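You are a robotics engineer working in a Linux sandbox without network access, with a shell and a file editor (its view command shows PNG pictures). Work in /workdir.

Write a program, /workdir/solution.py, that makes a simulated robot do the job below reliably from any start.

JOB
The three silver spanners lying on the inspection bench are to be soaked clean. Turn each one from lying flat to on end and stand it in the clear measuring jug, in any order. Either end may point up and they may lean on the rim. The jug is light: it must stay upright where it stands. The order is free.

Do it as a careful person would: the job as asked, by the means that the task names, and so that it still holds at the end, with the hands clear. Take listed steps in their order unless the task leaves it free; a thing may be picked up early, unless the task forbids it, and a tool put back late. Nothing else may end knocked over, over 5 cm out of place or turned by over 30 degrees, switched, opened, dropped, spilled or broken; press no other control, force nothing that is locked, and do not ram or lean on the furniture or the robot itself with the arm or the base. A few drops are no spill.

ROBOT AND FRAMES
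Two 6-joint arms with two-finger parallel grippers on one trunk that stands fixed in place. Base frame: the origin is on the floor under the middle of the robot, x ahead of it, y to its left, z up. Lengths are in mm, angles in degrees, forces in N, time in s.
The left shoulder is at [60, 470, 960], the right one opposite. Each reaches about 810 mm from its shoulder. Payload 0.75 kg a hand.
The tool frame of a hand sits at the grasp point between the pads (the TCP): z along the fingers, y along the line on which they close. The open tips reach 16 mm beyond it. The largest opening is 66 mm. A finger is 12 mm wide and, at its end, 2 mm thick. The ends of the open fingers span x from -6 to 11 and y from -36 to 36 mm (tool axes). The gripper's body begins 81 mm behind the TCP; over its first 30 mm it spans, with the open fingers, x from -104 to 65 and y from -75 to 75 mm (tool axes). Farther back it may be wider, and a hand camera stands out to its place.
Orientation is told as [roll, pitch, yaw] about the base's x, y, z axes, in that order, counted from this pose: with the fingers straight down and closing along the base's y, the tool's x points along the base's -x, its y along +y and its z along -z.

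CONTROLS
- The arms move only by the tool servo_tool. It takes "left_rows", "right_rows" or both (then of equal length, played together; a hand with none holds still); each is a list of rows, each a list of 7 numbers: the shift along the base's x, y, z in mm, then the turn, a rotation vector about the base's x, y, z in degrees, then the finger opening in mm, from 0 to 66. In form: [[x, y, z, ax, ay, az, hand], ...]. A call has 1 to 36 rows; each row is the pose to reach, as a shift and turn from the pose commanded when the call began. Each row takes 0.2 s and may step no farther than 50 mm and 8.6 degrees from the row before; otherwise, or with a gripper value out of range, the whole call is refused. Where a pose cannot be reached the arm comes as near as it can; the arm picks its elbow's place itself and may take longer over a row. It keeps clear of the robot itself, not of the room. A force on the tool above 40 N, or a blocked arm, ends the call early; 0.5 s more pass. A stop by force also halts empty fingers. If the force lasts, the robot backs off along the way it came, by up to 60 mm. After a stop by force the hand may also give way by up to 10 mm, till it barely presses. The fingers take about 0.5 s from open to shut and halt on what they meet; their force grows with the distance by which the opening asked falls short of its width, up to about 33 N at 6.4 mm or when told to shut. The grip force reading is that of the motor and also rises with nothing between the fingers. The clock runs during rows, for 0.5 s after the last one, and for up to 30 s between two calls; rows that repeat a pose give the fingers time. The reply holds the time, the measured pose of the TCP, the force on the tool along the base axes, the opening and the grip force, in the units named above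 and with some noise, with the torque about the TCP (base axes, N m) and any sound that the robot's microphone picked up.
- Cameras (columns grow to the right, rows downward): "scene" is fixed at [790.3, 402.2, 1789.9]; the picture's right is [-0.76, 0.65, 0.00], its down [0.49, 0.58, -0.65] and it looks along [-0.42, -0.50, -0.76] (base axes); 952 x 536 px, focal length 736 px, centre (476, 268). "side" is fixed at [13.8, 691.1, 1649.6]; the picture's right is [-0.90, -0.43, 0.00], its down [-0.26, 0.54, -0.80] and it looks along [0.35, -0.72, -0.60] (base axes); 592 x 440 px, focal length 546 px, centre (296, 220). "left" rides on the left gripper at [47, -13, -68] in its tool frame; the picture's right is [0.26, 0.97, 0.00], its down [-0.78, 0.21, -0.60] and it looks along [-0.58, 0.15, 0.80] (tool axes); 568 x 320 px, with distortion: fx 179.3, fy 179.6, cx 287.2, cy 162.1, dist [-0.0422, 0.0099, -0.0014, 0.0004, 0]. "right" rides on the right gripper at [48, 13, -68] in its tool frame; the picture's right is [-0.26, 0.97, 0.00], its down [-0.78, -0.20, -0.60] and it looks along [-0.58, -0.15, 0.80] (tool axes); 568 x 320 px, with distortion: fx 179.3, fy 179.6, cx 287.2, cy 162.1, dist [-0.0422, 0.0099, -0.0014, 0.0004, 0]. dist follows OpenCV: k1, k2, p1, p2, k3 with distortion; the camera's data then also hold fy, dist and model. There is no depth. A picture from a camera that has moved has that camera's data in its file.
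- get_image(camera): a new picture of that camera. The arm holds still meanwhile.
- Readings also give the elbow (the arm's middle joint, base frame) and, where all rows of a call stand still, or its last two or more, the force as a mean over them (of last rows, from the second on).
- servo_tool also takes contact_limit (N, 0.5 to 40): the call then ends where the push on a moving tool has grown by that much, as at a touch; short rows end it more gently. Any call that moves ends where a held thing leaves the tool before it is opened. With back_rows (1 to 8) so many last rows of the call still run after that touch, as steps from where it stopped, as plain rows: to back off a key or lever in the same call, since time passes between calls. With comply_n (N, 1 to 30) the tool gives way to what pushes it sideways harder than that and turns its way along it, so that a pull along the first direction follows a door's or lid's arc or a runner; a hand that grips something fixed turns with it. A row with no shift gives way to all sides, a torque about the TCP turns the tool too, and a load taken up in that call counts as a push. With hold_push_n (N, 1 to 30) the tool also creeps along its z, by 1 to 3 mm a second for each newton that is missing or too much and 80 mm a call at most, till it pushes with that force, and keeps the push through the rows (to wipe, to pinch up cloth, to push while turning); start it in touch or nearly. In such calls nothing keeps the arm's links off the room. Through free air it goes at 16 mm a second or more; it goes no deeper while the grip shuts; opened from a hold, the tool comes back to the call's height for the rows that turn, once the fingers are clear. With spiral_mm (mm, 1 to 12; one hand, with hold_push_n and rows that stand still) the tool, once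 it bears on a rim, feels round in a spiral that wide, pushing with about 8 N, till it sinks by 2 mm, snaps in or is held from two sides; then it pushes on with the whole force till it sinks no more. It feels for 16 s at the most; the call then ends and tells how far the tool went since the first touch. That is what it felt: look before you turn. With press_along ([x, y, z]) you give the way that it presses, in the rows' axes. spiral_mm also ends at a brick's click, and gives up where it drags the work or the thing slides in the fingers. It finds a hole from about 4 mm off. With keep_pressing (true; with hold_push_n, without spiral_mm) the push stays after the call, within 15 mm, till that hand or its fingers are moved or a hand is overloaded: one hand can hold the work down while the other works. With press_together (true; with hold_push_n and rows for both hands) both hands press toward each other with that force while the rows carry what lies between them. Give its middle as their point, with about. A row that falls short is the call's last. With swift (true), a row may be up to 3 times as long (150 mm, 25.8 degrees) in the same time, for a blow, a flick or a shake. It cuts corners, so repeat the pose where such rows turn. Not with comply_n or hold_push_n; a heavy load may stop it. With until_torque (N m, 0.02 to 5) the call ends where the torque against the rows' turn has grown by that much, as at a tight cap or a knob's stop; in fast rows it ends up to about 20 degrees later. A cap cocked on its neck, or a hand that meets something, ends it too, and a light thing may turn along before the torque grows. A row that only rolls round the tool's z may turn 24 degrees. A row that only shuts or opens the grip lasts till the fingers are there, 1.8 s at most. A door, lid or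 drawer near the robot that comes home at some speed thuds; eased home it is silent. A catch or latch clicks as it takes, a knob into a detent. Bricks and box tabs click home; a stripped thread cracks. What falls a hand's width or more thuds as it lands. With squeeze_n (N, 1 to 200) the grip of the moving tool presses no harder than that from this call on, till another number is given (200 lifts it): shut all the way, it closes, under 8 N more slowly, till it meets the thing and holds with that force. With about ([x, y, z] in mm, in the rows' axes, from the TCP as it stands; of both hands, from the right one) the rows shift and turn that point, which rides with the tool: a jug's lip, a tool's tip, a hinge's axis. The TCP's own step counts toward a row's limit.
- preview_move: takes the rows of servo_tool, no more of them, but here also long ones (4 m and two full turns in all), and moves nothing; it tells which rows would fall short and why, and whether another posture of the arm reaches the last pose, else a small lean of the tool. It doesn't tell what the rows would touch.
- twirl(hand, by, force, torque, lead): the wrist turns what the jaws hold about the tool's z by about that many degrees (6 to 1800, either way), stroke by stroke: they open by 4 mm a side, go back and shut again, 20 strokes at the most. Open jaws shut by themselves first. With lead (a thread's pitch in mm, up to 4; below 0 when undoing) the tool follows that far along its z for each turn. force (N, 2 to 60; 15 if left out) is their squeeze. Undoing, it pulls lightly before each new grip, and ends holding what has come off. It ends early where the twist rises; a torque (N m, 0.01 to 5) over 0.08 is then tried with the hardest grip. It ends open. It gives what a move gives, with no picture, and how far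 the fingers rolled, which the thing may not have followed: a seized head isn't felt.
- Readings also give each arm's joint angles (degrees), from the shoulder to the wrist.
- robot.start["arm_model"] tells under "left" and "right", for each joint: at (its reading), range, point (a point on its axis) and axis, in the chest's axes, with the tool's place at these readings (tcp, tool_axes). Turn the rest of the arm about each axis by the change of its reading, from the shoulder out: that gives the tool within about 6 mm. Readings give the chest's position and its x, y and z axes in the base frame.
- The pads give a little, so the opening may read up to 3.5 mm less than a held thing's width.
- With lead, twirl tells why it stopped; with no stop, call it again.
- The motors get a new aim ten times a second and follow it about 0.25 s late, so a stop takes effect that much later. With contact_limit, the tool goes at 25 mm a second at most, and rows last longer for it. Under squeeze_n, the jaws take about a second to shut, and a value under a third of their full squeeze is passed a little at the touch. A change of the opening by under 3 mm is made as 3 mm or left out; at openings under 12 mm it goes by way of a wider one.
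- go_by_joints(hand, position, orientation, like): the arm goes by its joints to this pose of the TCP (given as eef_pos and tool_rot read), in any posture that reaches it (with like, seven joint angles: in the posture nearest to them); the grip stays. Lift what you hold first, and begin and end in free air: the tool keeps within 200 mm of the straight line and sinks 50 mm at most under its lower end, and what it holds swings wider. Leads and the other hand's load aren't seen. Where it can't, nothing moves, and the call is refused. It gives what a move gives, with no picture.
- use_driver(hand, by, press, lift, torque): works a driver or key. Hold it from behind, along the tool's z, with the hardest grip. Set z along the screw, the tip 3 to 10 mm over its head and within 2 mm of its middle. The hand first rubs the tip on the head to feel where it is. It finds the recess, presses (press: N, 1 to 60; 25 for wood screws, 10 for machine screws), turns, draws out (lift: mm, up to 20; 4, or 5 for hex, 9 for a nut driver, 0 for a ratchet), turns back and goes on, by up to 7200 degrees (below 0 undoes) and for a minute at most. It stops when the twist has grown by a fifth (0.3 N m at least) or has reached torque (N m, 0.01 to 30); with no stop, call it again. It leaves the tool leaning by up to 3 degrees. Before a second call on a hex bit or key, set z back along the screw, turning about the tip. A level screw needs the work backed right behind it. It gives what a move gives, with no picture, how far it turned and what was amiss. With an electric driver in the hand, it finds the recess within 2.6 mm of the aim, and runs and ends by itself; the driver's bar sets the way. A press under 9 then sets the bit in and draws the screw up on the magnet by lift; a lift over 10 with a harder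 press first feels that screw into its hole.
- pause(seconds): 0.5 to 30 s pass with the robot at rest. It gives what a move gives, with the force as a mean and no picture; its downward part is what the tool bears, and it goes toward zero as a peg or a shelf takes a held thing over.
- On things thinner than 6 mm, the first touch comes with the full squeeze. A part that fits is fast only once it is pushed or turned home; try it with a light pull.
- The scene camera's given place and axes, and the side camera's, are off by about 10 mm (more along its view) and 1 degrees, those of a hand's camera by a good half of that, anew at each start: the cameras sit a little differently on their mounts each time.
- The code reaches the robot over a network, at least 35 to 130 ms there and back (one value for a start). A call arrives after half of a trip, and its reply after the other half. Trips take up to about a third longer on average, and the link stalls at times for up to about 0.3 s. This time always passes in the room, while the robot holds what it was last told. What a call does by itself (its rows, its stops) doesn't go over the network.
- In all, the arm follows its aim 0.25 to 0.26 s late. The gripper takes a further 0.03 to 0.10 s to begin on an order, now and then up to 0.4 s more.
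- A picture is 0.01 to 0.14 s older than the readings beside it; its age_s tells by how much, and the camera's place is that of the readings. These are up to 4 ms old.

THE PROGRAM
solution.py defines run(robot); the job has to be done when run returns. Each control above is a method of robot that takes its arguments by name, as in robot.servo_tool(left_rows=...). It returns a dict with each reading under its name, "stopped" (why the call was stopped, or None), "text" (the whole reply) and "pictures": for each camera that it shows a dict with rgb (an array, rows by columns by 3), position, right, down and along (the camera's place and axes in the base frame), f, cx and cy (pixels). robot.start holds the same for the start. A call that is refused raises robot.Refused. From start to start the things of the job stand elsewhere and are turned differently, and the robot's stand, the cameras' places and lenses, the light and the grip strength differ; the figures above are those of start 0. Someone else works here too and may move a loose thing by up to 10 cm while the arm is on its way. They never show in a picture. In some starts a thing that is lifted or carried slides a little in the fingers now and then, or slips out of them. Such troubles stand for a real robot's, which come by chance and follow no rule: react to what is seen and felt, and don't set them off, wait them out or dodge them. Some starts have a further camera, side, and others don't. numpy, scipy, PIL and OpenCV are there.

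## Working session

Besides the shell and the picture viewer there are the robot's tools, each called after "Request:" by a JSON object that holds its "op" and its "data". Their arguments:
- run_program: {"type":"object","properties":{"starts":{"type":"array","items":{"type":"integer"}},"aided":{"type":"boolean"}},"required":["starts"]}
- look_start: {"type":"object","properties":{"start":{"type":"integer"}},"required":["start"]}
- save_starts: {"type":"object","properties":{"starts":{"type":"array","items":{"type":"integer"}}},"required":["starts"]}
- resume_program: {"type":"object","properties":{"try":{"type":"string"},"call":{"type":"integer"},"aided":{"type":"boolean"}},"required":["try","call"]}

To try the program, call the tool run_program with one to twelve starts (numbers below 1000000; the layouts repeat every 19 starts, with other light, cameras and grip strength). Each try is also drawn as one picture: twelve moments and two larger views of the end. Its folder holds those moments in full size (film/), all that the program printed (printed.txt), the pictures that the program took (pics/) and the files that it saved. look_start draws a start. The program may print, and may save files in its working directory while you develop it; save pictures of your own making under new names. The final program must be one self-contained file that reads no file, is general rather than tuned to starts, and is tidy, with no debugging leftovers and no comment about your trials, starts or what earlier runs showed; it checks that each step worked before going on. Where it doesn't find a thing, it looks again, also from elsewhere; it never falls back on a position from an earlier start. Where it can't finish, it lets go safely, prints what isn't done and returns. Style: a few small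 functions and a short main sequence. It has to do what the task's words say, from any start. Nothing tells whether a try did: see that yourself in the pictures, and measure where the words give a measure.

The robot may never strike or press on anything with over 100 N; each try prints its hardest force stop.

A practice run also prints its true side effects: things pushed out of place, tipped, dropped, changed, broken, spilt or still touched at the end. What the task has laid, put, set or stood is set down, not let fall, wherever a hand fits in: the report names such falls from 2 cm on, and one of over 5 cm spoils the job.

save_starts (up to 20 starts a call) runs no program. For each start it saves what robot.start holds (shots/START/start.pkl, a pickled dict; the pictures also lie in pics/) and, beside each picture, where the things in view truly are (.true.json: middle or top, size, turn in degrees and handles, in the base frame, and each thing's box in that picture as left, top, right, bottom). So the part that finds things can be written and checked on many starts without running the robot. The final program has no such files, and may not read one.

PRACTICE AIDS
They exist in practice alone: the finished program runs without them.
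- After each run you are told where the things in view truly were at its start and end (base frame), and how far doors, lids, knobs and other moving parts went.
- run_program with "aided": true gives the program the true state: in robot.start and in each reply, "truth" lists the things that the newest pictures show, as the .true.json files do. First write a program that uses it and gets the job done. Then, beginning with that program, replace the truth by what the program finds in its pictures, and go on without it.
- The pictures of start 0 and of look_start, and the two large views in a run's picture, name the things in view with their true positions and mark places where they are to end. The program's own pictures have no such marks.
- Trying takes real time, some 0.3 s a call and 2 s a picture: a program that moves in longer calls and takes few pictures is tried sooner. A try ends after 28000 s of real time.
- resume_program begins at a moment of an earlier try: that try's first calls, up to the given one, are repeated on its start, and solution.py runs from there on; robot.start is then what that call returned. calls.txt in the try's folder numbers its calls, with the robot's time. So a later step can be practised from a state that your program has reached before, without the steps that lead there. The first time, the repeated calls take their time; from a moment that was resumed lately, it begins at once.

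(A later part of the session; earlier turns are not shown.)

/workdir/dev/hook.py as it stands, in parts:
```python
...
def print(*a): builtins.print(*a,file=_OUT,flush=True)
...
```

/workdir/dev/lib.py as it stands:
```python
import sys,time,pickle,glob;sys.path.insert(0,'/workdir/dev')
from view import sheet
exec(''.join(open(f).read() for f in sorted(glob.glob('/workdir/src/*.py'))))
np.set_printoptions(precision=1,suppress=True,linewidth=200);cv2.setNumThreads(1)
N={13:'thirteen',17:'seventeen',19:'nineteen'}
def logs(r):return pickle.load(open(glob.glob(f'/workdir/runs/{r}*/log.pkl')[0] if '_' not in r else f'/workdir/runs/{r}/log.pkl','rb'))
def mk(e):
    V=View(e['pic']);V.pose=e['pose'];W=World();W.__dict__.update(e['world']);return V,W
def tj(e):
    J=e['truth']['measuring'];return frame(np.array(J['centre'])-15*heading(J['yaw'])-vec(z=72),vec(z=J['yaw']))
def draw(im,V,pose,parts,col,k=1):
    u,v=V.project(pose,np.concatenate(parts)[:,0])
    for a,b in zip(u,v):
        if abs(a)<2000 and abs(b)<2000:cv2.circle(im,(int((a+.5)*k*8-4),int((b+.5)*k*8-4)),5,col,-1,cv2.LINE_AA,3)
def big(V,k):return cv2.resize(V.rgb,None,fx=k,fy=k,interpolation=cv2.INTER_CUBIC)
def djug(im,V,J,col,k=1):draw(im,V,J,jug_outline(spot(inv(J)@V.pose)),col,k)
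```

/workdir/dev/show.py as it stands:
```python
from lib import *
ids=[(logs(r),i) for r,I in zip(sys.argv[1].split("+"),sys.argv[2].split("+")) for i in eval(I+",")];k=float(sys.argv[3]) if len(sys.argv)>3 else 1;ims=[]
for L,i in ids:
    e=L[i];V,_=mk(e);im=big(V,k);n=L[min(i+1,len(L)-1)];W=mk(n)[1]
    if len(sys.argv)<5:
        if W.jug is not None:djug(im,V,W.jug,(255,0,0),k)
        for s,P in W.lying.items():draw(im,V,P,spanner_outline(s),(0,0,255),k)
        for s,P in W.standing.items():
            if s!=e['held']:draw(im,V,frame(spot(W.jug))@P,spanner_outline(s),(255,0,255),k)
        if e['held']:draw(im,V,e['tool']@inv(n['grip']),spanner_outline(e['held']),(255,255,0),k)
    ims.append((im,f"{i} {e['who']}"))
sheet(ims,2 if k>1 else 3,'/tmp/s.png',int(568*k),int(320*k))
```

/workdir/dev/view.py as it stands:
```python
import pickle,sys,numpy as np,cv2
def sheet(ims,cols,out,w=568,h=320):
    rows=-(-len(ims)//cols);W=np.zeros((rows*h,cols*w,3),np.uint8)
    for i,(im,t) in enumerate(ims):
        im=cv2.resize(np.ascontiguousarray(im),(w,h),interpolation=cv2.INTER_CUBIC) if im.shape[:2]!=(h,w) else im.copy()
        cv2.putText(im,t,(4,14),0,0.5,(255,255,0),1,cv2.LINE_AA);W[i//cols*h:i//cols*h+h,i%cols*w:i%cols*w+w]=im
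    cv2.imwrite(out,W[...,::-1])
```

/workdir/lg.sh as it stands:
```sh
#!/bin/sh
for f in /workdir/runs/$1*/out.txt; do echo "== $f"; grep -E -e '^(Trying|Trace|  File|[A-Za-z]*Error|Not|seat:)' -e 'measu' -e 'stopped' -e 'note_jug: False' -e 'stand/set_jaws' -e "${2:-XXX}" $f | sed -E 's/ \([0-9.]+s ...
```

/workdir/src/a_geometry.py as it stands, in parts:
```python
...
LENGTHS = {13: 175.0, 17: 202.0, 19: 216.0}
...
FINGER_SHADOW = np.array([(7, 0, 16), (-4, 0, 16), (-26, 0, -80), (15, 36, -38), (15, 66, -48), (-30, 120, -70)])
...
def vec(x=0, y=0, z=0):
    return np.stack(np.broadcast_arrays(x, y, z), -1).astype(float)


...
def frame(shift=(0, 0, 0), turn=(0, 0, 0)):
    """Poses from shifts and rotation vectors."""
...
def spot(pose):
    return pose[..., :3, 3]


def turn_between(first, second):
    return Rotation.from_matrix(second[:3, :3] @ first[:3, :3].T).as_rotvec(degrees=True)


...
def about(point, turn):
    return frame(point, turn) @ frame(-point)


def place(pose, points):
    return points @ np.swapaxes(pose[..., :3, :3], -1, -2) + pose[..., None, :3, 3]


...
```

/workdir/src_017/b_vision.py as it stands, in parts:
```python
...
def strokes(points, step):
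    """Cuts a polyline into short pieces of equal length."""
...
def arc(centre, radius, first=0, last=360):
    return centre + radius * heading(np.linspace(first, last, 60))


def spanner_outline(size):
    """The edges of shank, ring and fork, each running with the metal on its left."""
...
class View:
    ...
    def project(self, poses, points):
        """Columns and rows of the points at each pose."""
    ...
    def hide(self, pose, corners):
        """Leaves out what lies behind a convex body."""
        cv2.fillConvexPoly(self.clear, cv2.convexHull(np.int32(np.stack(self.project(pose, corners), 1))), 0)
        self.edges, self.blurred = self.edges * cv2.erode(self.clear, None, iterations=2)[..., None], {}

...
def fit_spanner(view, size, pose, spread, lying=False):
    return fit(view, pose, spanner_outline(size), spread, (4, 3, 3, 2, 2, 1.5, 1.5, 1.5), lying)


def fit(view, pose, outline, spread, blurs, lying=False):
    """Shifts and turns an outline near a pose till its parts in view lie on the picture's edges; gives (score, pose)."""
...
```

```bash
cd /workdir && ./lg.sh 020
```

```text
== /workdir/runs/020_start1/out.txt
seat: True high 3 true 5.0 jugz -3 inside score 0.13 [20.6 -3.9 -1.5]
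 #34 56s stand/set_jaws o27.4 [thirt [510 -8 948] y59 t72 z3]
seat: True high 11 true 3.0 jugz -2 inside score 0.14 [-6.4 1.7 -1.4]
 #73 123s stand/set_jaws o32.0 [seven [532 -43 955] y48 t66 z0]
Trying again: the fingers missed the shank
 #111 194s next_step/line_up o0.0 stopped in row 9 (left hand): the held thing left the tool [ninet [387 8 865] y-81 t1 z-2]
Trying again: the spanner slipped out
seat: True high 6 true 4.0 jugz -6 inside score 0.03 [0.9 -1.5 3.5]
 #150 251s stand/set_jaws o32.0 [ninet [515 -49 955] y148 t56 z2] [seven [524 -36 953] y58 t66 z-2] [thirt [510 -10 948] y60 t70 z4]
== /workdir/runs/020_start10/out.txt
seat: True high 18 true 4.0 jugz -1 inside score 0.00 [0. 0. 0.]
Trying again: the spanner did not reach the jug's floor
seat: True high 1 true 4.0 jugz 1 inside score 0.16 [1.6 -3.9 1. ]
 #51 85s stand/set_jaws o27.0 [thirt [575 22 944] y159 t73 z-1]
seat: True high 13 true 3.0 jugz -2 inside score 0.11 [-1.3 -4.6 -0.6]
 #110 196s stand/set_jaws o29.9 [seven [558 -2 949] y140 t55 z3]
seat: True high 2 true 1.0 jugz -1 inside score 0.06 [-5.9 -3.3 -1.2]
 #169 300s stand/set_jaws o32.0 [ninet [555 -2 958] y131 t60 z0] [seven [561 -5 952] y148 t58 z3]
== /workdir/runs/020_start16/out.txt
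seat: True high 8 true 3.0 jugz -5 inside score 0.18 [2.9 2.6 -1.9]
 #33 56s stand/set_jaws o26.2 [thirt [623 54 945] y153 t66 z2]
seat: True high 11 true 3.0 jugz -2 inside score 0.15 [-2.8 -3.5 -1.4]
 #72 129s stand/set_jaws o30.1 [seven [607 47 949] y143 t56 z2] [thirt [623 55 944] y154 t66 z2]
 #134 240s stand/seat o18.6 [ninet [604 59 965] y133 t66 z3] [measu [615 60 933] y0 t0 z0] [seven [609 45 951] y144 t58 z2]
 #135 241s stand/seat o18.6 [ninet [603 61 964] y134 t66 z3] [measu [614 61 933] y0 t1 z0]
seat: True high -8 true 3.0 jugz -1 inside score 0.08 [-3.3 -3.8 0.3]
 #137 242s stand/set_jaws o32.3 [ninet [601 54 958] y119 t59 z2] [measu [613 65 932] y-6 t0 z0] [seven [604 48 951] y136 t57 z2] [thirt [621 59 944] y149 t65 z2]
 #138 245s stand/back_off o32.6 [measu [614 66 932] y-5 t0 z0] [seven [605 49 951] y137 t57 z2]
== /workdir/runs/020_start2/out.txt
Trying again: the spanner has moved
seat: True high 1 true 4.0 jugz -5 inside score 0.02 [-3.2 -5.7 1.4]
 #62 99s stand/set_jaws o27.8 [thirt [482 -285 947] y46 t69 z3]
 #98 160s stand/seat o18.3 [measu [479 -323 933] y-45 t2 z-2] [seven [489 -334 956] y-6 t61 z3] [thirt [485 -286 949] y41 t69 z4]
seat: True high 3 true 3.0 jugz 3 inside score 0.14 [4. 6.7 6.3]
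 #101 162s stand/set_jaws o32.2 [measu [477 -321 933] y-46 t0 z0] [seven [482 -326 952] y-4 t58 z2] [thirt [479 -286 946] y47 t67 z3]
 #102 164s stand/back_off o32.2 [measu [477 -322 932] y-46 t0 z0] [seven [481 -328 952] y-6 t59 z2]
 #139 234s stand/seat o18.6 [ninet [472 -313 970] y-169 t61 z12] [measu [474 -322 932] y-47 t0 z0] [seven [478 -320 951] y-5 t56 z3] [thirt [477 -287 946] y46 t67 z3]
seat: True high 12 true 12.0 jugz 3 inside score 0.10 [3.5 0.2 -4.5]
 #141 236s stand/set_jaws o32.5 [ninet [482 -304 963] y-167 t54 z10] [seven [479 -319 951] y-6 t57 z3]
== /workdir/runs/020_start3/out.txt
seat: True high -6 true 4.0 jugz 0 inside score 0.06 [-4.5 4.9 -3.3]
 #40 62s stand/set_jaws o27.2 [thirt [493 -283 950] y36 t75 z4]
seat: True high 7 true 1.0 jugz -0 inside score 0.16 [2.5 -1.8 4. ]
 #78 125s stand/set_jaws o31.6 [seven [498 -335 961] y2 t74 z0]
 #115 197s stand/seat o18.4 [ninet [471 -304 962] y-161 t63 z1] [measu [476 -322 932] y-45 t0 z0] [seven [497 -336 961] y1 t74 z0] [thirt [492 -283 950] y35 t75 z4]
 #116 198s stand/seat o18.4 [ninet [468 -304 962] y-162 t63 z1] [measu [473 -323 932] y-46 t0 z0] [seven [495 -329 959] y14 t76 z-1] [thirt [488 -286 949] y34 t74 z4]
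seat: True high 3 true 1.0 jugz 1 inside score 0.10 [-6.6 -7.8 2.4]
 #118 199s stand/set_jaws o32.3 [ninet [475 -309 958] y-168 t59 z3] [seven [484 -317 952] y26 t59 z2] [thirt [484 -283 949] y45 t74 z3]
== /workdir/runs/020_start6/out.txt
seat: True high 5 true 4.0 jugz -7 inside score 0.18 [4.7 1.2 -5.6]
 #40 68s stand/set_jaws o28.0 [thirt [562 -16 946] y58 t67 z4]
note_jug: False [-4.1 3.4 0. ] score 0.16 z -5 sag [2.1 -1.9]
seat: True high 4 true 2.0 jugz -2 inside score 0.04 [-6.1 -2. -0.3]
 #87 153s stand/set_jaws o32.1 [seven [568 -38 951] y44 t57 z2] [thirt [558 -17 946] y63 t66 z4]
Trying again: the fingers missed the shank
note_jug: False [0.5 0.6 0. ] score 0.17 z -1 sag [3. 5.6]
note_jug: False [0.5 0.6 0. ] score 0.15 z 6 sag [3. 5.6]
seat: True high 3 true 3.0 jugz -0 inside score 0.08 [4.4 12.4 1.4]
 #194 360s stand/set_jaws o32.3 [ninet [562 -54 955] y157 t57 z0] [seven [567 -37 951] y45 t57 z2] [thirt [555 -22 944] y64 t63 z4]
```

```bash
cd /workdir && f(){ sed -E 's/ \([0-9.]+s\)//; s/ +/ /g; s/\[ /[/g' $1 | grep -v -E ' pic |^look' | cut -c1-150; }; for s in 1 6; do f runs/020_start$s/out.txt | grep -B11 -A1 'missed the'; echo; done; f runs/020_start10/out.txt | grep -E '^(plan_pick|note_grip|seat)' | uniq
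```

```text
plan_pick: left 19 tip[-37.8 0. -6. ] lean20 az180 side0 
 #86 157s grasp/travel l n8 d[62 -27 -222 5 15 17 42] p[393 71 926] F[1 -2 5] o42.1 
 #87 157s travel/reach l n1 d[-2 0 -5 0 0 1 42] p[393 71 921] F[3 -4 6] o42.1 
fit_spanner: 0.56 shift [-3.6 -2.5 -4. ] turn [2.1 0.3 -0. ] err [-3.5 7.9 -3. ]
 #89 159s grasp/reach l n3 d[-5 -24 -14 -10 0 0 42] p[387 48 901] F[5 -7 4] o42.1 
 #90 160s grasp/reach l n1 d[1 -1 5 -1 -1 0 42] p[388 47 900] F[10 -11 2] o42.1 
 #91 161s grasp/reach l n1 d[0 0 6 0 0 0 42] p[388 48 900] F[10 -10 0] o42.1 
 #92 162s grasp/reach l n1 d[0 0 -5 -1 0 0 42] p[388 48 895] F[14 -15 0] o42.1 
 #93 164s grasp/seat l n7 d[0 0 -24 0 0 0 42] p[390 47 887] F[4 -6 5] o42.1 
 #94 164s grasp/seat l n1 d[0 0 18 0 0 0 42] p[386 50 889] F[-7 8 -5] o42.1 
 #95 166s grasp/pinch l n7 d[0 0 0 0 0 0 0] p[390 47 887] F[4 -4 4] o0.0 
Trying again: the fingers missed the shank
 #96 168s back_off l n6 d[0 0 60 -5 -4 0 0] p[389 46 926] F[11 -13 -2] o0.0 

plan_pick: left 19 tip[-17.8 0. -6. ] lean32 az-168 side0 drag to [391.7 -16. 866. ]
 #103 195s grasp/travel l n11 d[3 -69 -145 7 -16 -25 42] p[418 26 925] F[2 -3 7] o42.0 
 #104 196s travel/reach l n1 d[1 4 -4 2 2 0 42] p[417 32 916] F[-14 15 -2] o42.0 
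fit_spanner: 0.55 shift [-8.3 8.8 -4.1] turn [0.9 -0.8 3.4] err [-3.2 -43.2 -3.1]
 #106 198s grasp/reach l n5 d[20 -53 -10 -13 15 14 42] p[439 -20 905] F[-16 18 -2] o42.0 
 #107 199s grasp/reach l n2 d[-2 -1 -12 -1 -1 1 42] p[438 -21 887] F[10 -11 2] o42.0 
 #108 200s grasp/reach l n2 d[-1 0 7 0 -1 0 42] p[436 -19 880] F[17 -20 -1] o42.0 
 #109 202s grasp/reach l n3 d[1 -2 14 -1 -1 0 42] p[435 -19 890] F[9 -11 -4] o42.0 
 #110 204s grasp/seat l n6 d[2 -1 -20 0 0 0 42] p[438 -24 888] F[9 -10 3] o42.0 
 #111 204s grasp/seat l n1 d[0 0 19 0 0 0 42] p[435 -21 889] F[-2 3 -8] o42.0 
 #112 207s grasp/pinch l n7 d[0 0 0 0 0 0 0] p[438 -23 888] F[10 -12 2] o0.0 
Trying again: the fingers missed the shank
 #113 209s back_off l n6 d[0 0 60 -4 -3 0 0] p[438 -24 931] F[8 -10 -5] o0.0 

plan_pick: left 13 tip[-48.6 0. -6. ] lean20 az180 side0 
note_grip: v4 0.05 tip[-64.2 0.2 -4.6] lean10 az179 side1 true [4.7 2.7 -22.8]
note_grip: v5 0.09 tip[-58.9 -0.3 -9.2] lean18 az180 side-1 true [9.2 -0.7 -26.9]
note_grip: v6 0.11 tip[-57. 0.8 -5.6] lean20 az178 side-0 true [6.1 -2.4 -27.6]
note_grip: v7 0.07 tip[-63.3 -0.2 -3.7] lean3 az-180 side1 true [8.3 -2.3 -19.7]
seat: True high 18 true 4.0 jugz -1 inside score 0.00 [0. 0. 0.]
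note_grip: v8 0.12 tip[-58.2 0.2 -6.4] lean28 az179 side0 true [8.5 -0.5 -12.6]
note_grip: v9 0.17 tip[-59.3 -0.2 -6.3] lean28 az179 side0 true [3.4 0.3 -3.6]
note_grip: v10 0.17 tip[-61. -0.7 -4.8] lean28 az179 side1 true [-0.5 -1. -5.2]
note_grip: v11 0.14 tip[-59.5 -0.6 -5. ] lean30 az178 side0 true [-2.9 -2.2 -3.7]
seat: True high 1 true 4.0 jugz 1 inside score 0.16 [1.6 -3.9 1. ]
plan_pick: left 17 tip[-41.4 0. -6. ] lean12 az180 side0 
plan_pick: left 17 tip[0. 0. -6.] lean-0 az0 side0 drag to [342.2 55.9 866. ]
plan_pick: left 17 tip[-41.4 0. -6. ] lean28 az180 side0 
note_grip: v17 0.12 tip[-52.9 0. -7.1] lean32 az-180 side0 true [7.3 4.4 -1.6]
note_grip: v18 0.20 tip[-52.3 -0.1 -7.4] lean32 az179 side0 true [14. -2.3 -3.9]
note_grip: v19 0.13 tip[-53.4 -0.5 -6.8] lean32 az179 side-0 true [9.6 -3.7 -7.9]
note_grip: v20 0.15 tip[-53.2 -0.4 -6.9] lean30 az180 side-0 true [9.2 -3.6 -6.4]
seat: True high 13 true 3.0 jugz -2 inside score 0.11 [-1.3 -4.6 -0.6]
plan_pick: left 19 tip[0. 0. -6.] lean20 az178 side6 drag to [381.4 61.3 866. ]
plan_pick: left 19 tip[0. 0. -6.] lean20 az-170 side6 drag to [381.4 61.3 866. ]
plan_pick: left 19 tip[-37.8 0. -6. ] lean20 az180 side0 
note_grip: v26 0.17 tip[-48.7 2.4 -8.4] lean26 az177 side-0 true [-2.1 1.3 1.8]
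note_grip: v27 0.26 tip[-50.1 -0.2 -8.1] lean25 az-180 side-1 true [3.5 -1.2 0.3]
note_grip: v28 0.20 tip[-50.6 -0.4 -8.1] lean25 az180 side-0 true [-0.3 -2.3 -2.8]
note_grip: v29 0.18 tip[-50.6 -0.2 -8.9] lean26 az179 side-0 true [0.1 -2.2 -4.8]
seat: True high 2 true 1.0 jugz -1 inside score 0.06 [-5.9 -3.3 -1.2]
```

View /workdir/runs/020_start6/film.png

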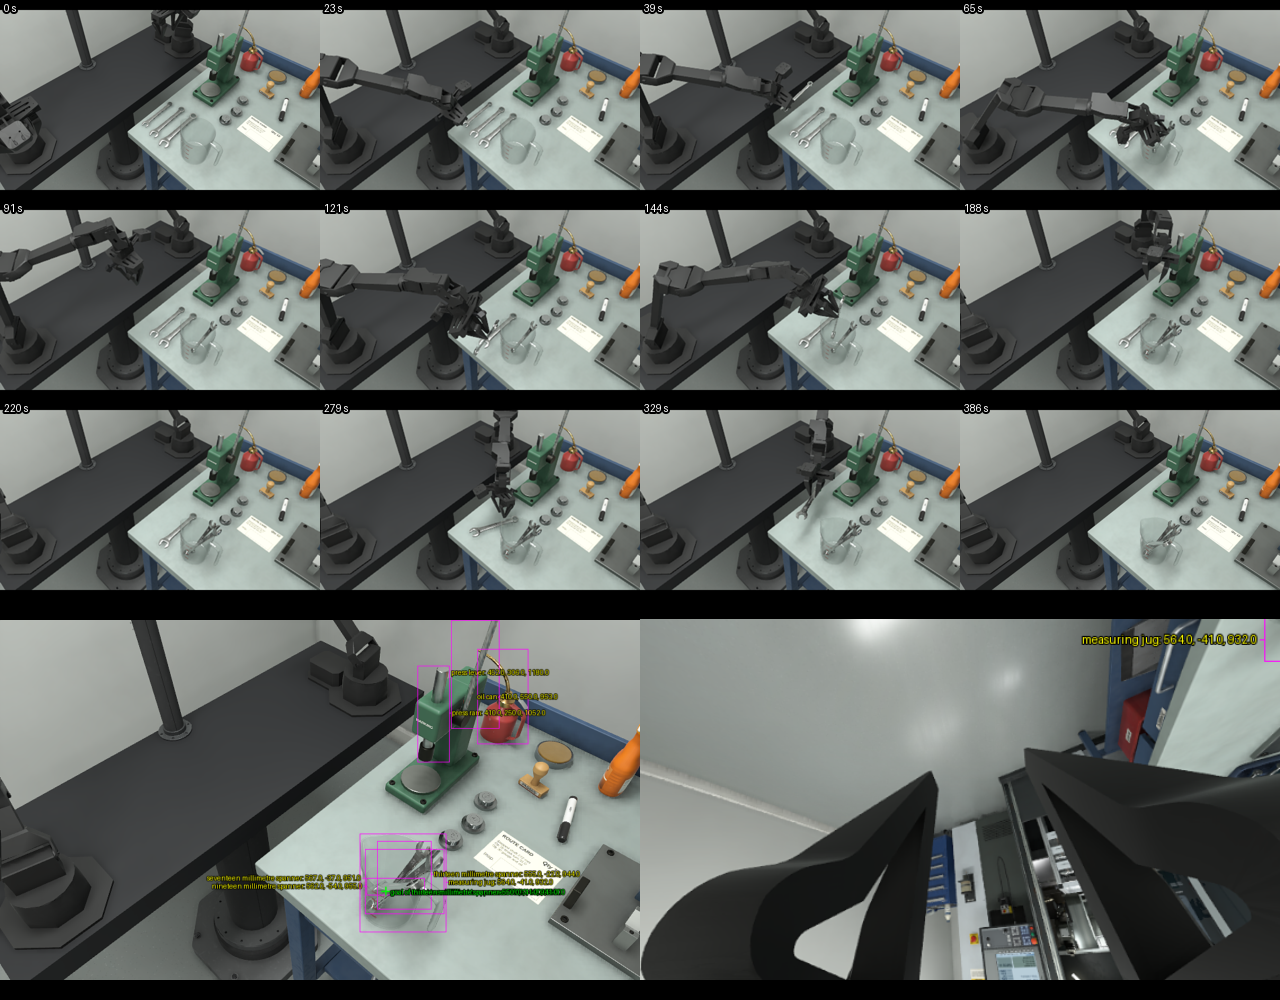

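```bash
cd /workdir && export OMP_NUM_THREADS=1; f(){ sed -E 's/ \([0-9.]+s\)//; s/ +/ /g; s/\[ /[/g' $1 | grep -v -E ' pic ' | cut -c1-170; }; f runs/020_start10/out.txt | grep -A24 -m1 'grasp/pinch' | grep -v -E '^(look|note_grip)' | sed -E 's/ F\[[^]]*\]//'; for s in 1 6; do f runs/020_start$s/out.txt | grep -E 'pinch|view.*left|note_spanners|missed' | tail -n 26 | head -16; done; cd dev; python3 show.py 020_start10 4,5,6,7,8,9 1
```

```text
 #15 27s grasp/pinch l n7 d[0 0 0 0 0 0 0] p[314 108 877] o13.3 [thirt [318 49 864] y-88 t1 z-2]
 #16 30s next_step/line_up l n11 d[0 0 130 -14 -10 0 0] p[318 110 986] o13.0 [thirt [325 49 965] y-87 t12 z88]
 #18 36s check_jug/travel l n23 d[2 -76 174 60 -75 -90 0] p[321 34 1172] o13.0 [thirt [330 29 1103] y123 t88 z156]
 #19 37s travel/reach l n2 d[-1 0 -12 0 -5 3 0] p[321 32 1162] o13.0 [thirt [336 29 1094] y33 t92 z145]
note_jug: True [-0.8 9.5 0. ] score 0.30 z -1 sag [1.7 -1.8]
plan_stand: 7.5 foot[-8. 8.] lean19 az9 tool19 q[568. -47. 73. 29. 41. 146.] entry[545. -50. 59. 43. 35. 134.] centre [572.5 6. 946.9]
 #21 41s line_up/travel l n13 d[211 1 10 -13 -16 0 0] p[530 33 1165] o13.0 [thirt [565 20 1108] y-29 t112 z166]
 #22 42s travel/reach l n1 d[2 0 8 0 0 0 0] p[532 32 1173] o13.0 [thirt [567 18 1117] y-29 t113 z175]
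 #24 43s next_step/stand l n1 d[1 1 0 0 0 0 0] p[533 32 1173] o13.0 [thirt [569 18 1117] y-29 t113 z174]
 #25 45s next_step/stand l n6 d[7 -4 -55 2 4 0 0] p[541 29 1126] o13.0 [thirt [574 18 1067] y-28 t109 z123]
 #26 46s next_step/stand l n1 d[-1 -1 -7 0 0 -1 0] p[540 29 1119] o13.0 [thirt [572 18 1060] y-28 t108 z115]
 #27 47s next_step/stand l n6 d[15 -11 -52 4 6 0 0] p[553 18 1060] o13.0 [thirt [578 11 998] y-25 t100 z51]
 #28 48s next_step/stand l n1 d[2 0 7 0 0 0 0] p[556 18 1067] o13.0 [thirt [580 12 1004] y-25 t100 z57]
 #29 50s next_step/stand l n5 d[16 -4 -41 3 3 0 0] p[570 14 1024] o13.0 [thirt [586 12 960] y-15 t91 z13]
 #30 52s stand/seat l n9 d[6 -4 -33 2 2 0 0] p[577 10 1015] o13.0 [thirt [589 10 951] y134 t87 z3]
 #31 53s stand/seat l n1 d[0 0 20 0 0 0 0] p[577 10 1016] o13.0 
seat: True high 18 true 4.0 jugz -1 inside score 0.00 [0. 0. 0.]
look: view 1 left q[493. -0. 29. 0. 115. 0.] mount 0.49 [53.5 -10. -75.9]
note_spanners: 0.96/177 0.88/197 0.68/180 -> 13:[-17.5 -7.4 2. ] y-90 19:[-77.3 -9.5 1. ] y-91 17:[41.3 -21. 1. ] y-90F
note_spanners: 1.11/213 1.00/174 0.91/196 -> 19:[-1.5 -4.9 1. ] y-93 13:[1.3 0.9 2. ] y-93 17:[-0.9 -3. 1. ] y-93
 #15 25s grasp/pinch r n7 d[0 0 0 0 0 0 0] p[265 -34 877] F[-4 -3 8] o13.7 [thirt [269 1 864] y-91 t1 z-2]
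note_spanners: 1.23/204 0.72/208 -> 17:[-2.4 2.7 1. ] y-93 19:[-5.6 -3.6 1. ] y-90
 #54 94s grasp/pinch r n7 d[0 0 0 0 0 0 0] p[325 -27 878] F[-2 -2 9] o18.4 
look: view 16 left q[547. -54. 47. -0. 90. 58.]
note_spanners: 0.91/205 -> 19:[-1.2 4.1 1. ] y-93
look: view 17 left q[518. -47. 72. -8. 69. 47.]
 #95 166s grasp/pinch l n7 d[0 0 0 0 0 0 0] p[390 47 887] F[4 -4 4] o0.0 
Trying again: the fingers missed the shank
look: view 18 left q[545. -52. 45. -1. 90. 62.]
note_spanners: 1.01/215 -> 19:[3.2 8.5 1. ] y-93
look: view 19 left q[516. -47. 73. -8. 70. 48.]
 #110 191s grasp/pinch l n7 d[0 0 0 0 0 0 0] p[392 44 874] F[-4 6 10] o18.4 
look: view 20 left q[548. -52. 46. -2. 90. 63.]
note_spanners: 1.27/203 1.19/215 -> 17:[-2.5 1.8 1. ] y-90 19:[-2.5 1.8 1. ] y-90
 #61 110s grasp/pinch r n7 d[0 0 0 0 0 0 0] p[370 -29 873] F[-2 -4 7] o18.1 [seven [376 0 865] y-91 t1 z-2]
look: view 17 left q[494. -52. 42. 7. 79. 22.]
note_spanners: -> 
look: view 18 left q[540. -43. 57. -9. 78. 28.]
note_spanners: 0.67/171 -> 19:[-12.7 -50.7 1. ] y-96F
look: view 19 left q[502. -49. 74. -6. 48. 53.]
 #112 207s grasp/pinch l n7 d[0 0 0 0 0 0 0] p[438 -23 888] F[10 -12 2] o0.0 
Trying again: the fingers missed the shank
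note_spanners: 1.19/218 -> 19:[-1.4 -0.9 1. ] y-90
 #127 242s grasp/pinch r n7 d[0 0 0 0 0 0 0] p[430 -32 874] F[1 0 7] o21.1 [ninet [454 1 865] y-115 t1 z-2]
look: view 22 left q[535. -50. 45. -2. 88. 62.]
note_spanners: 0.97/227 -> 19:[-14.8 -32.4 1. ] y-119
look: view 23 left q[521. -49. 74. -5. 59. 73.]
 #152 290s grasp/pinch l n7 d[0 0 0 0 0 0 0] p[394 -20 881] F[7 -7 8] o19.9 [ninet [402 2 865] y-100 t1 z-2]
look: view 24 left q[536. -52. 44. -0. 89. 59.]
```

View /tmp/s.png

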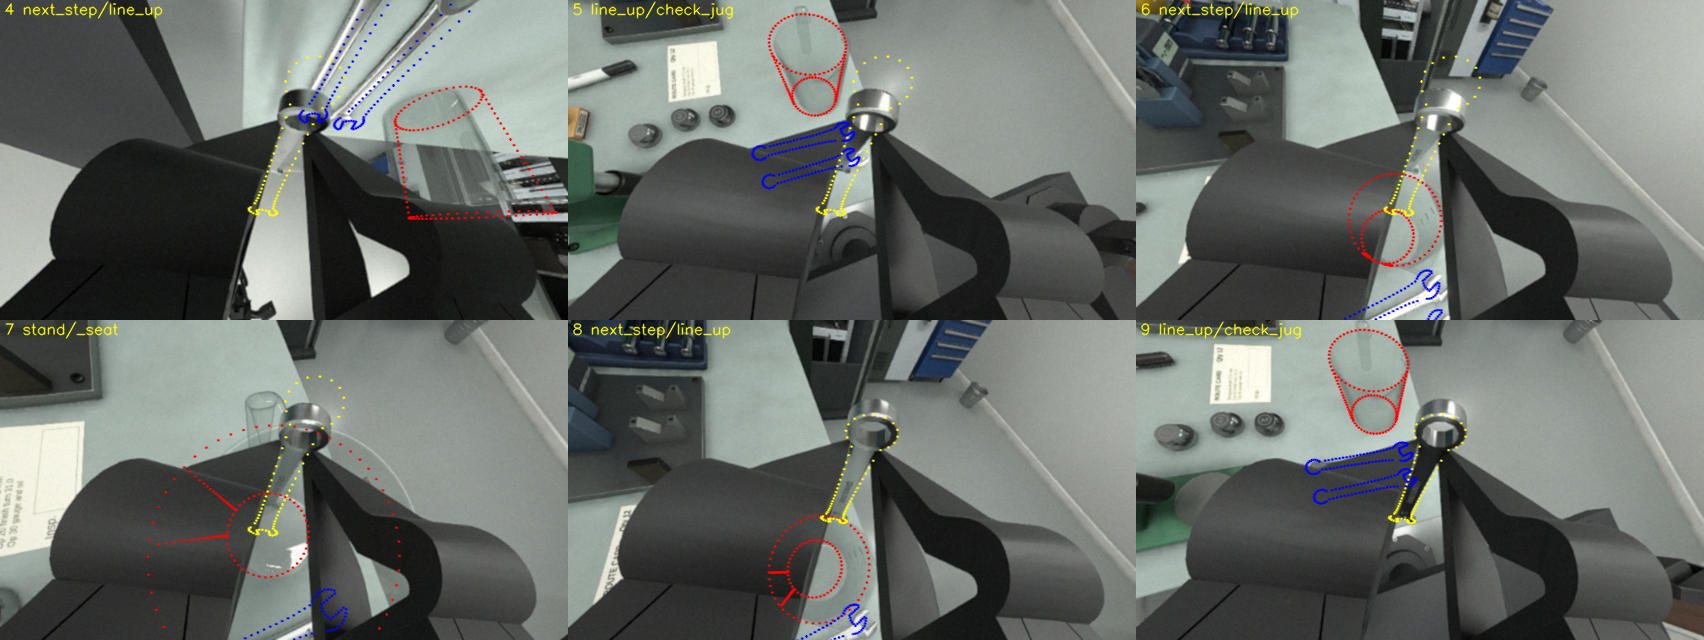

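```bash
cd /workdir && export OMP_NUM_THREADS=1; grep -E '^(plan_pick|note_jug|fit_sp)|mount' runs/020_start6/out.txt | tail -n 32 | sed -E 's/ +/ /g; s/\[ /[/g' | cut -c1-120 | head -24; for s in 1 2 3 6 10 16; do grep -h '^note_grip' runs/020_start$s/out.txt | awk '{printf "%s ",$3}'; echo; done;  for s in 1 2 3 6 10 16; do grep -h '^note_jug' runs/020_start$s/out.txt | sed -E 's/.*score ([0-9.]+).*/\1/' | tr '\n' ' '; echo; done; cd dev; python3 show.py 020_start6 17,18,19,22,23,25 1
```

```text
look: view 3 right q[416. 48. 69. 17. 50. -52.] mount 0.45 [41.4 5.2 -65.7] (0.3s)
fit_spanner: 0.94 shift [4.8 -3.6 0.2] turn [0.3 0.4 1.7] err [-5.7 -9. 2.2] (0.1s)
look: view 4 right q[426. 52. 66. 31. 39. -62.] mount 0.45 [41.4 5.2 -65.7] (0.1s)
look: view 5 right q[488. 47. 50. 12. 51. 163.] mount 0.45 [41.4 5.2 -65.7] (0.1s)
note_jug: True [-5.1 1.4 0. ] score 0.33 z -7 sag [3. -2.4] (0.1s)
note_jug: True [-5.3 -1.1 0. ] score 0.31 z -7 sag [2.2 -2.8] (0.1s)
plan_pick: right 17 tip[21.4 0. -6. ] lean36 az0 side0 (2.4s)
note_jug: True [-4.1 3.4 0. ] score 0.32 z -1 sag [2.1 -1.9] (0.1s)
plan_pick: right 17 tip[21.4 0. -6. ] lean36 az0 side0 (1.3s)
fit_spanner: 0.78 shift [3.7 -8. -1. ] turn [0.7 -0.3 1.3] err [-10.4 -2. -0. ] (0.1s)
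note_jug: False [-4.1 3.4 0. ] score 0.16 z -5 sag [2.1 -1.9] (0.4s)
note_jug: True [2.4 1.2 0. ] score 0.22 z -2 sag [2.2 -2.3] (0.3s)
note_jug: True [-1.6 1.2 0. ] score 0.33 z 0 sag [1.9 -3.2] (0.2s)
plan_pick: left 19 tip[-17.8 0. -6. ] lean20 az178 side6 drag to [394.7 -0.3 866. ] (2.8s)
note_jug: True [-19.8 -8.3 0. ] score 0.23 z -3 sag [2.6 0.6] (0.6s)
note_jug: True [-10.2 -32.4 0. ] score 0.19 z -1 sag [3. 5.6] (0.3s)
plan_pick: left 19 tip[-17.8 0. -6. ] lean32 az-168 side0 drag to [391.7 -16. 866. ] (1.8s)
fit_spanner: 0.55 shift [-8.3 8.8 -4.1] turn [0.9 -0.8 3.4] err [-3.2 -43.2 -3.1] (0.1s)
plan_pick: right 19 tip[17.8 0. -6. ] lean44 az-6 side-6 drag to [376.4 -1.2 866. ] (2.7s)
note_jug: True [0.5 0.6 0. ] score 0.25 z -2 sag [0.8 -2.2] (0.6s)
plan_pick: right 19 tip[17.8 0. -6. ] lean44 az-24 side0 drag to [395.1 -1.1 866. ] (1.2s)
fit_spanner: 0.90 shift [6.5 -7.9 2.2] turn [0.5 0.1 2. ] err [-9.2 -7.4 3.2] (0.1s)
plan_pick: left 19 tip[-37.8 0. -6. ] lean20 az180 side0 (2.0s)
note_jug: False [0.5 0.6 0. ] score 0.17 z -1 sag [3. 5.6] (0.3s)
0.14 0.15 0.12 0.13 0.21 0.14 0.15 0.14 0.18 0.26 0.17 0.21 
0.13 0.14 0.13 0.15 0.18 0.26 0.17 0.21 0.18 0.16 0.15 0.13 
0.23 0.21 0.17 0.16 0.20 0.23 0.14 0.14 0.26 0.19 0.15 0.17 
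0.22 0.27 0.22 0.21 0.16 0.17 0.17 0.15 0.17 0.24 0.30 0.15 0.19 
0.05 0.09 0.11 0.07 0.12 0.17 0.17 0.14 0.12 0.20 0.13 0.15 0.17 0.26 0.20 0.18 
0.18 0.25 0.20 0.21 0.18 0.24 0.17 0.21 0.18 0.22 0.16 0.16 
0.32 0.36 0.31 0.30 0.24 0.31 0.24 0.24 0.25 0.20 0.21 
0.34 0.35 0.34 0.31 0.34 0.34 0.20 0.29 0.18 0.33 0.19 
0.29 0.29 0.27 0.22 0.25 0.26 0.28 0.23 0.26 0.22 
0.31 0.33 0.31 0.32 0.16 0.22 0.33 0.23 0.19 0.25 0.17 0.15 0.19 0.23 
0.34 0.30 0.33 0.29 0.26 0.28 0.25 0.25 0.22 0.25 0.20 0.25 
0.29 0.26 0.26 0.29 0.22 0.22 0.22 0.26 0.20 0.23 
```

View /tmp/s.png

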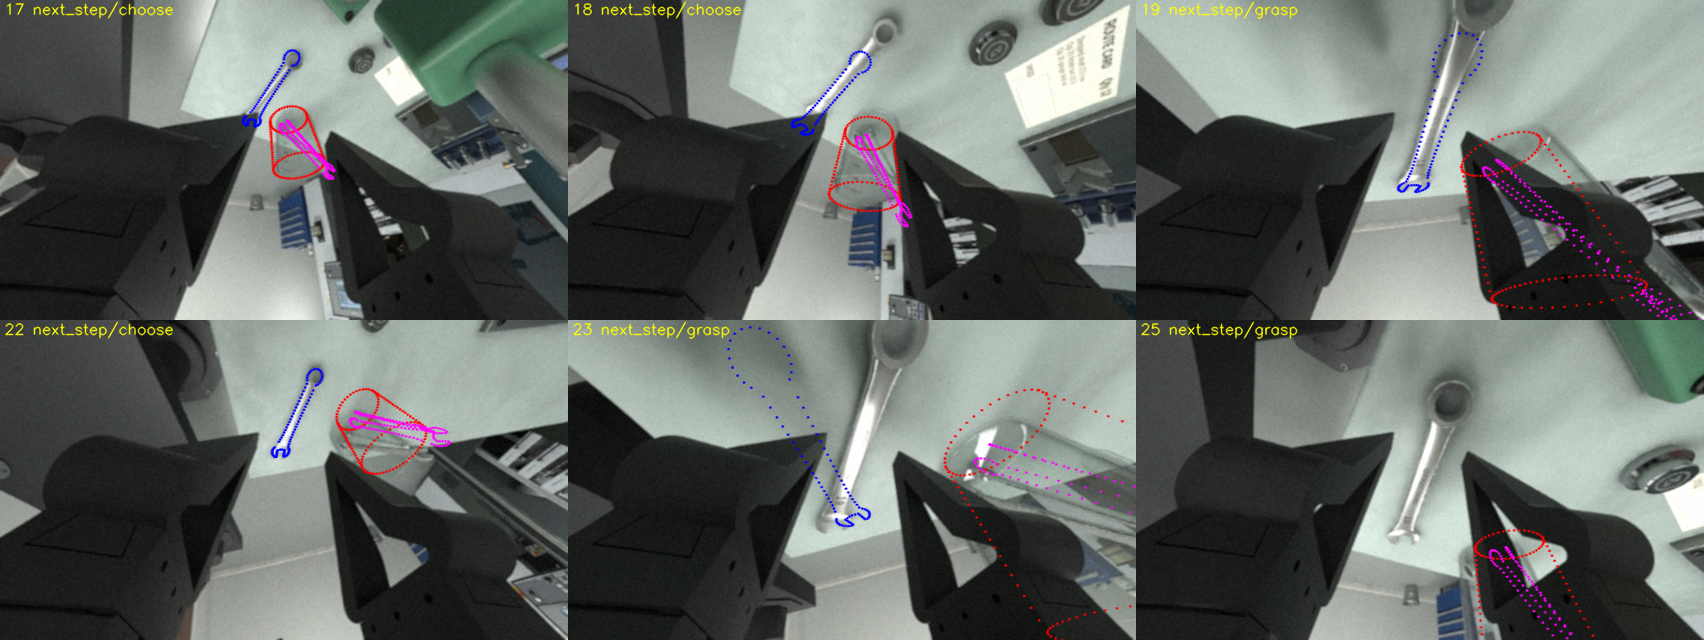

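```bash
cd /workdir/dev && export OMP_NUM_THREADS=1 OPENBLAS_NUM_THREADS=1; cat > t_hand2.py <<'E'
from lib import *
D=[]
for r in ['020_start%d'%s for s in (1,2,3,6,10,16)]+['017_start4']:
    for i,e in enumerate(logs(r)):
        if e['held'] and not(r=='020_start10' and i<9) and 'seat' not in e['who']:
            V,W=mk(e);V.pivot=spot(e['tool']@frame(vec(z=10)));D.append([f'{r[1:3]}_{r[9:]}:{i}',V,e['held'],e['tool']@inv(e['grip']),e['tool']])
P0=dict(ts=0.15,tr=0.32,tf=0.22,head=1.14,hx=0.95,hy=0.1,ang=15,tip=0.9,s1=-0.2,s2=-0.35,sw=0.5,a0=35,a1=130,r0=1.4,w=0,w2=0,hole=0.56,ra=40)
def model(size,eye,P,mode='sil'):
    half,ring,head=LENGTHS[size]/2,0.7*size+P['r0'],P['head']*size;H=1.14*size
    along=np.linspace(2*ring-half,half-1.85*H,8)
    width=size*(np.array([0.48,0.48,0.49,0.5,0.52,0.55,0.61,0.76])+P['w']+P['w2']*np.linspace(0,1,8)**2)
    shank=[strokes(vec(along,-side*width)[::side],7) for side in (1,-1)]
    slot=size*vec([P['tip'],P['s1'],P['s2'],P['s1'],P['tip']],np.array([-1,-1,0,1,1])*P['sw'])
    fork=np.r_[arc((0,0,0),head,-P['a1'],-P['a0']),slot,arc((0,0,0),head,P['a0'],P['a1'])]
    O=[np.concatenate(shank),strokes(arc((ring-half,0,0),ring,P['ra'],360-P['ra']),2),strokes(place(frame((half-P['hx']*H,P['hy']*size,0),(0,0,P['ang'])),fork),2)]
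    if 'hole' in mode:O[1]=np.r_[O[1],strokes(arc((ring-half,0,0),P['hole']*size,360,0),2)]
    parts=[]
    for part,h in zip(O,(P['ts'],P['tr'],P['tf'])):
        inward=np.cross(vec(z=1),part[:,1]-part[:,0]);s=np.sign(np.sum(inward*(eye-part[:,0]),1))
        if 'top' in mode:s=s*0+1
        if 'flat' in mode:s=s*0
        q=part+vec(z=size*h*s*np.sign(eye[2]))[:,None]
        if 'both' in mode:q=np.r_[q,(part+vec(z=size*h*np.sign(eye[2])))[s<0]]
        parts.append(q)
    return parts
def go(d,P,mode,blurs=(4,3,3,2,2,1.5,1.5,1.5),piv=0,spread=(6,1,2,1,6,1.5)):
    n,V,size,pose,tool=d;pose=tool@about(vec(2,0,10),vec(y=piv))@inv(tool)@pose
    return fit(V,pose,model(size,spot(inv(pose)@V.pose),P,mode),spread,blurs)
if __name__=='__main__':
  print(len(D))
  for mode in ['flat','top','sil','both','top hole']:
    pos=np.array([go(d,P0,mode)[0] for d in D]);R=[go(d,P0,mode,piv=-24) for d in D];neg=np.array([s for (s,p),d in zip(R,D) if norm(turn_between(p,d[3]))>10])
    print(mode,(np.percentile(pos,[0,10,50])*100),len(neg),np.percentile(neg,[50,90,100])*100)
  ims=[]
  for d in [D[i] for i in (1,4,7,10,13,22)]:
    s,p=go(d,P0,'top');V=d[1];im=big(V,2);draw(im,V,p,model(d[2],spot(inv(p)@V.pose),P0,'top'),(255,255,0),2);ims.append((im[:480,200:840].copy(),f'{d[0]} {s:.2f}'))
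  sheet(ims,3,'/tmp/s.png',640,480)
E
python3 t_hand2.py
```

```text
63
flat [10.3 13.7 18.2] 53 [10.4 14.6 16.3]
top [10.6 12.4 18.1] 54 [11.  14.4 15.6]
sil [11.7 13.1 18.1] 51 [11.  15.7 17.3]
both [ 8.1 11.3 16.6] 54 [ 9.8 13.1 18. ]
top hole [11.1 12.9 17.5] 49 [ 8.8 13.2 15.4]
```

View /tmp/s.png

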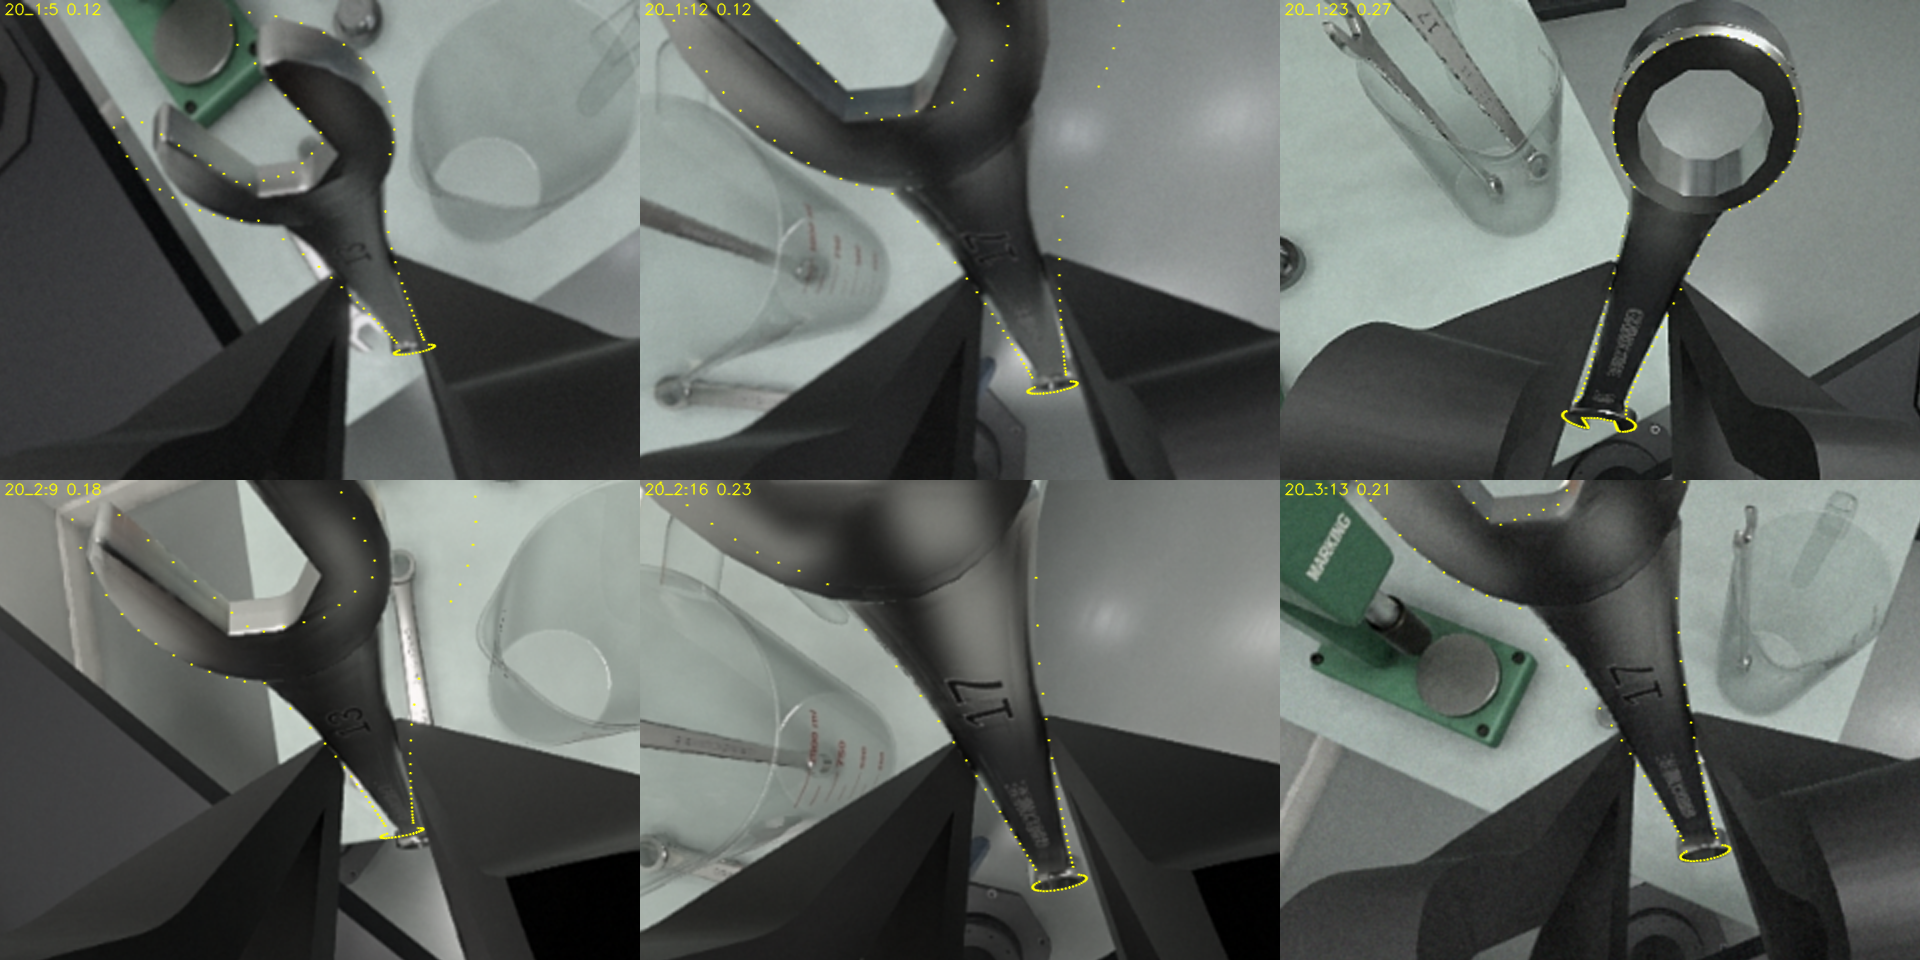

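```bash
cd /workdir/dev && export OMP_NUM_THREADS=1 OPENBLAS_NUM_THREADS=1; cat > t_rect.py <<'E'
from lib import *
def lows(runs):
  for r in runs:
    L=logs(r)
    for i,e in enumerate(L[:-1]):
        if e['who'].endswith('grasp') and L[i+1]['held']:
            V,W=mk(e);size=L[i+1]['held'];V.pivot=spot(e['tool'])
            for side in (1,-1):V.hide(e['tool'],(FINGER_SHADOW+vec(y=e['open']/2))*(1,side,1))
            yield f'{r[1:3]}_{r[9:]}:{i}',V,size,W.lying[size]
if __name__=='__main__':
  ims=[]
  for n,V,size,P in lows(['020_start2','020_start3','020_start1']):
    s,p=fit_spanner(V,size,P,(12,12,4,2,2.5,4),True);k=4.2
    X,Y=np.meshgrid(np.arange(950)/k-113,np.arange(230)/k-27.4);u,v=V.project(p,vec(X.ravel(),Y.ravel()))
    im=cv2.remap(V.rgb,u.reshape(X.shape),v.reshape(X.shape),cv2.INTER_CUBIC)
    for q in np.concatenate(spanner_outline(size))[:,0]:cv2.circle(im,(int((q[0]+113)*k),int((q[1]+27.4)*k)),2,(255,0,0),-1)
    ims.append((im,f'{n} {size} {s:.2f} z{p[2,2]:.0f}'))
  sheet(ims[:8],2,'/tmp/s.png',950,230)
E
python3 t_rect.py
```

```text
(no output)
```

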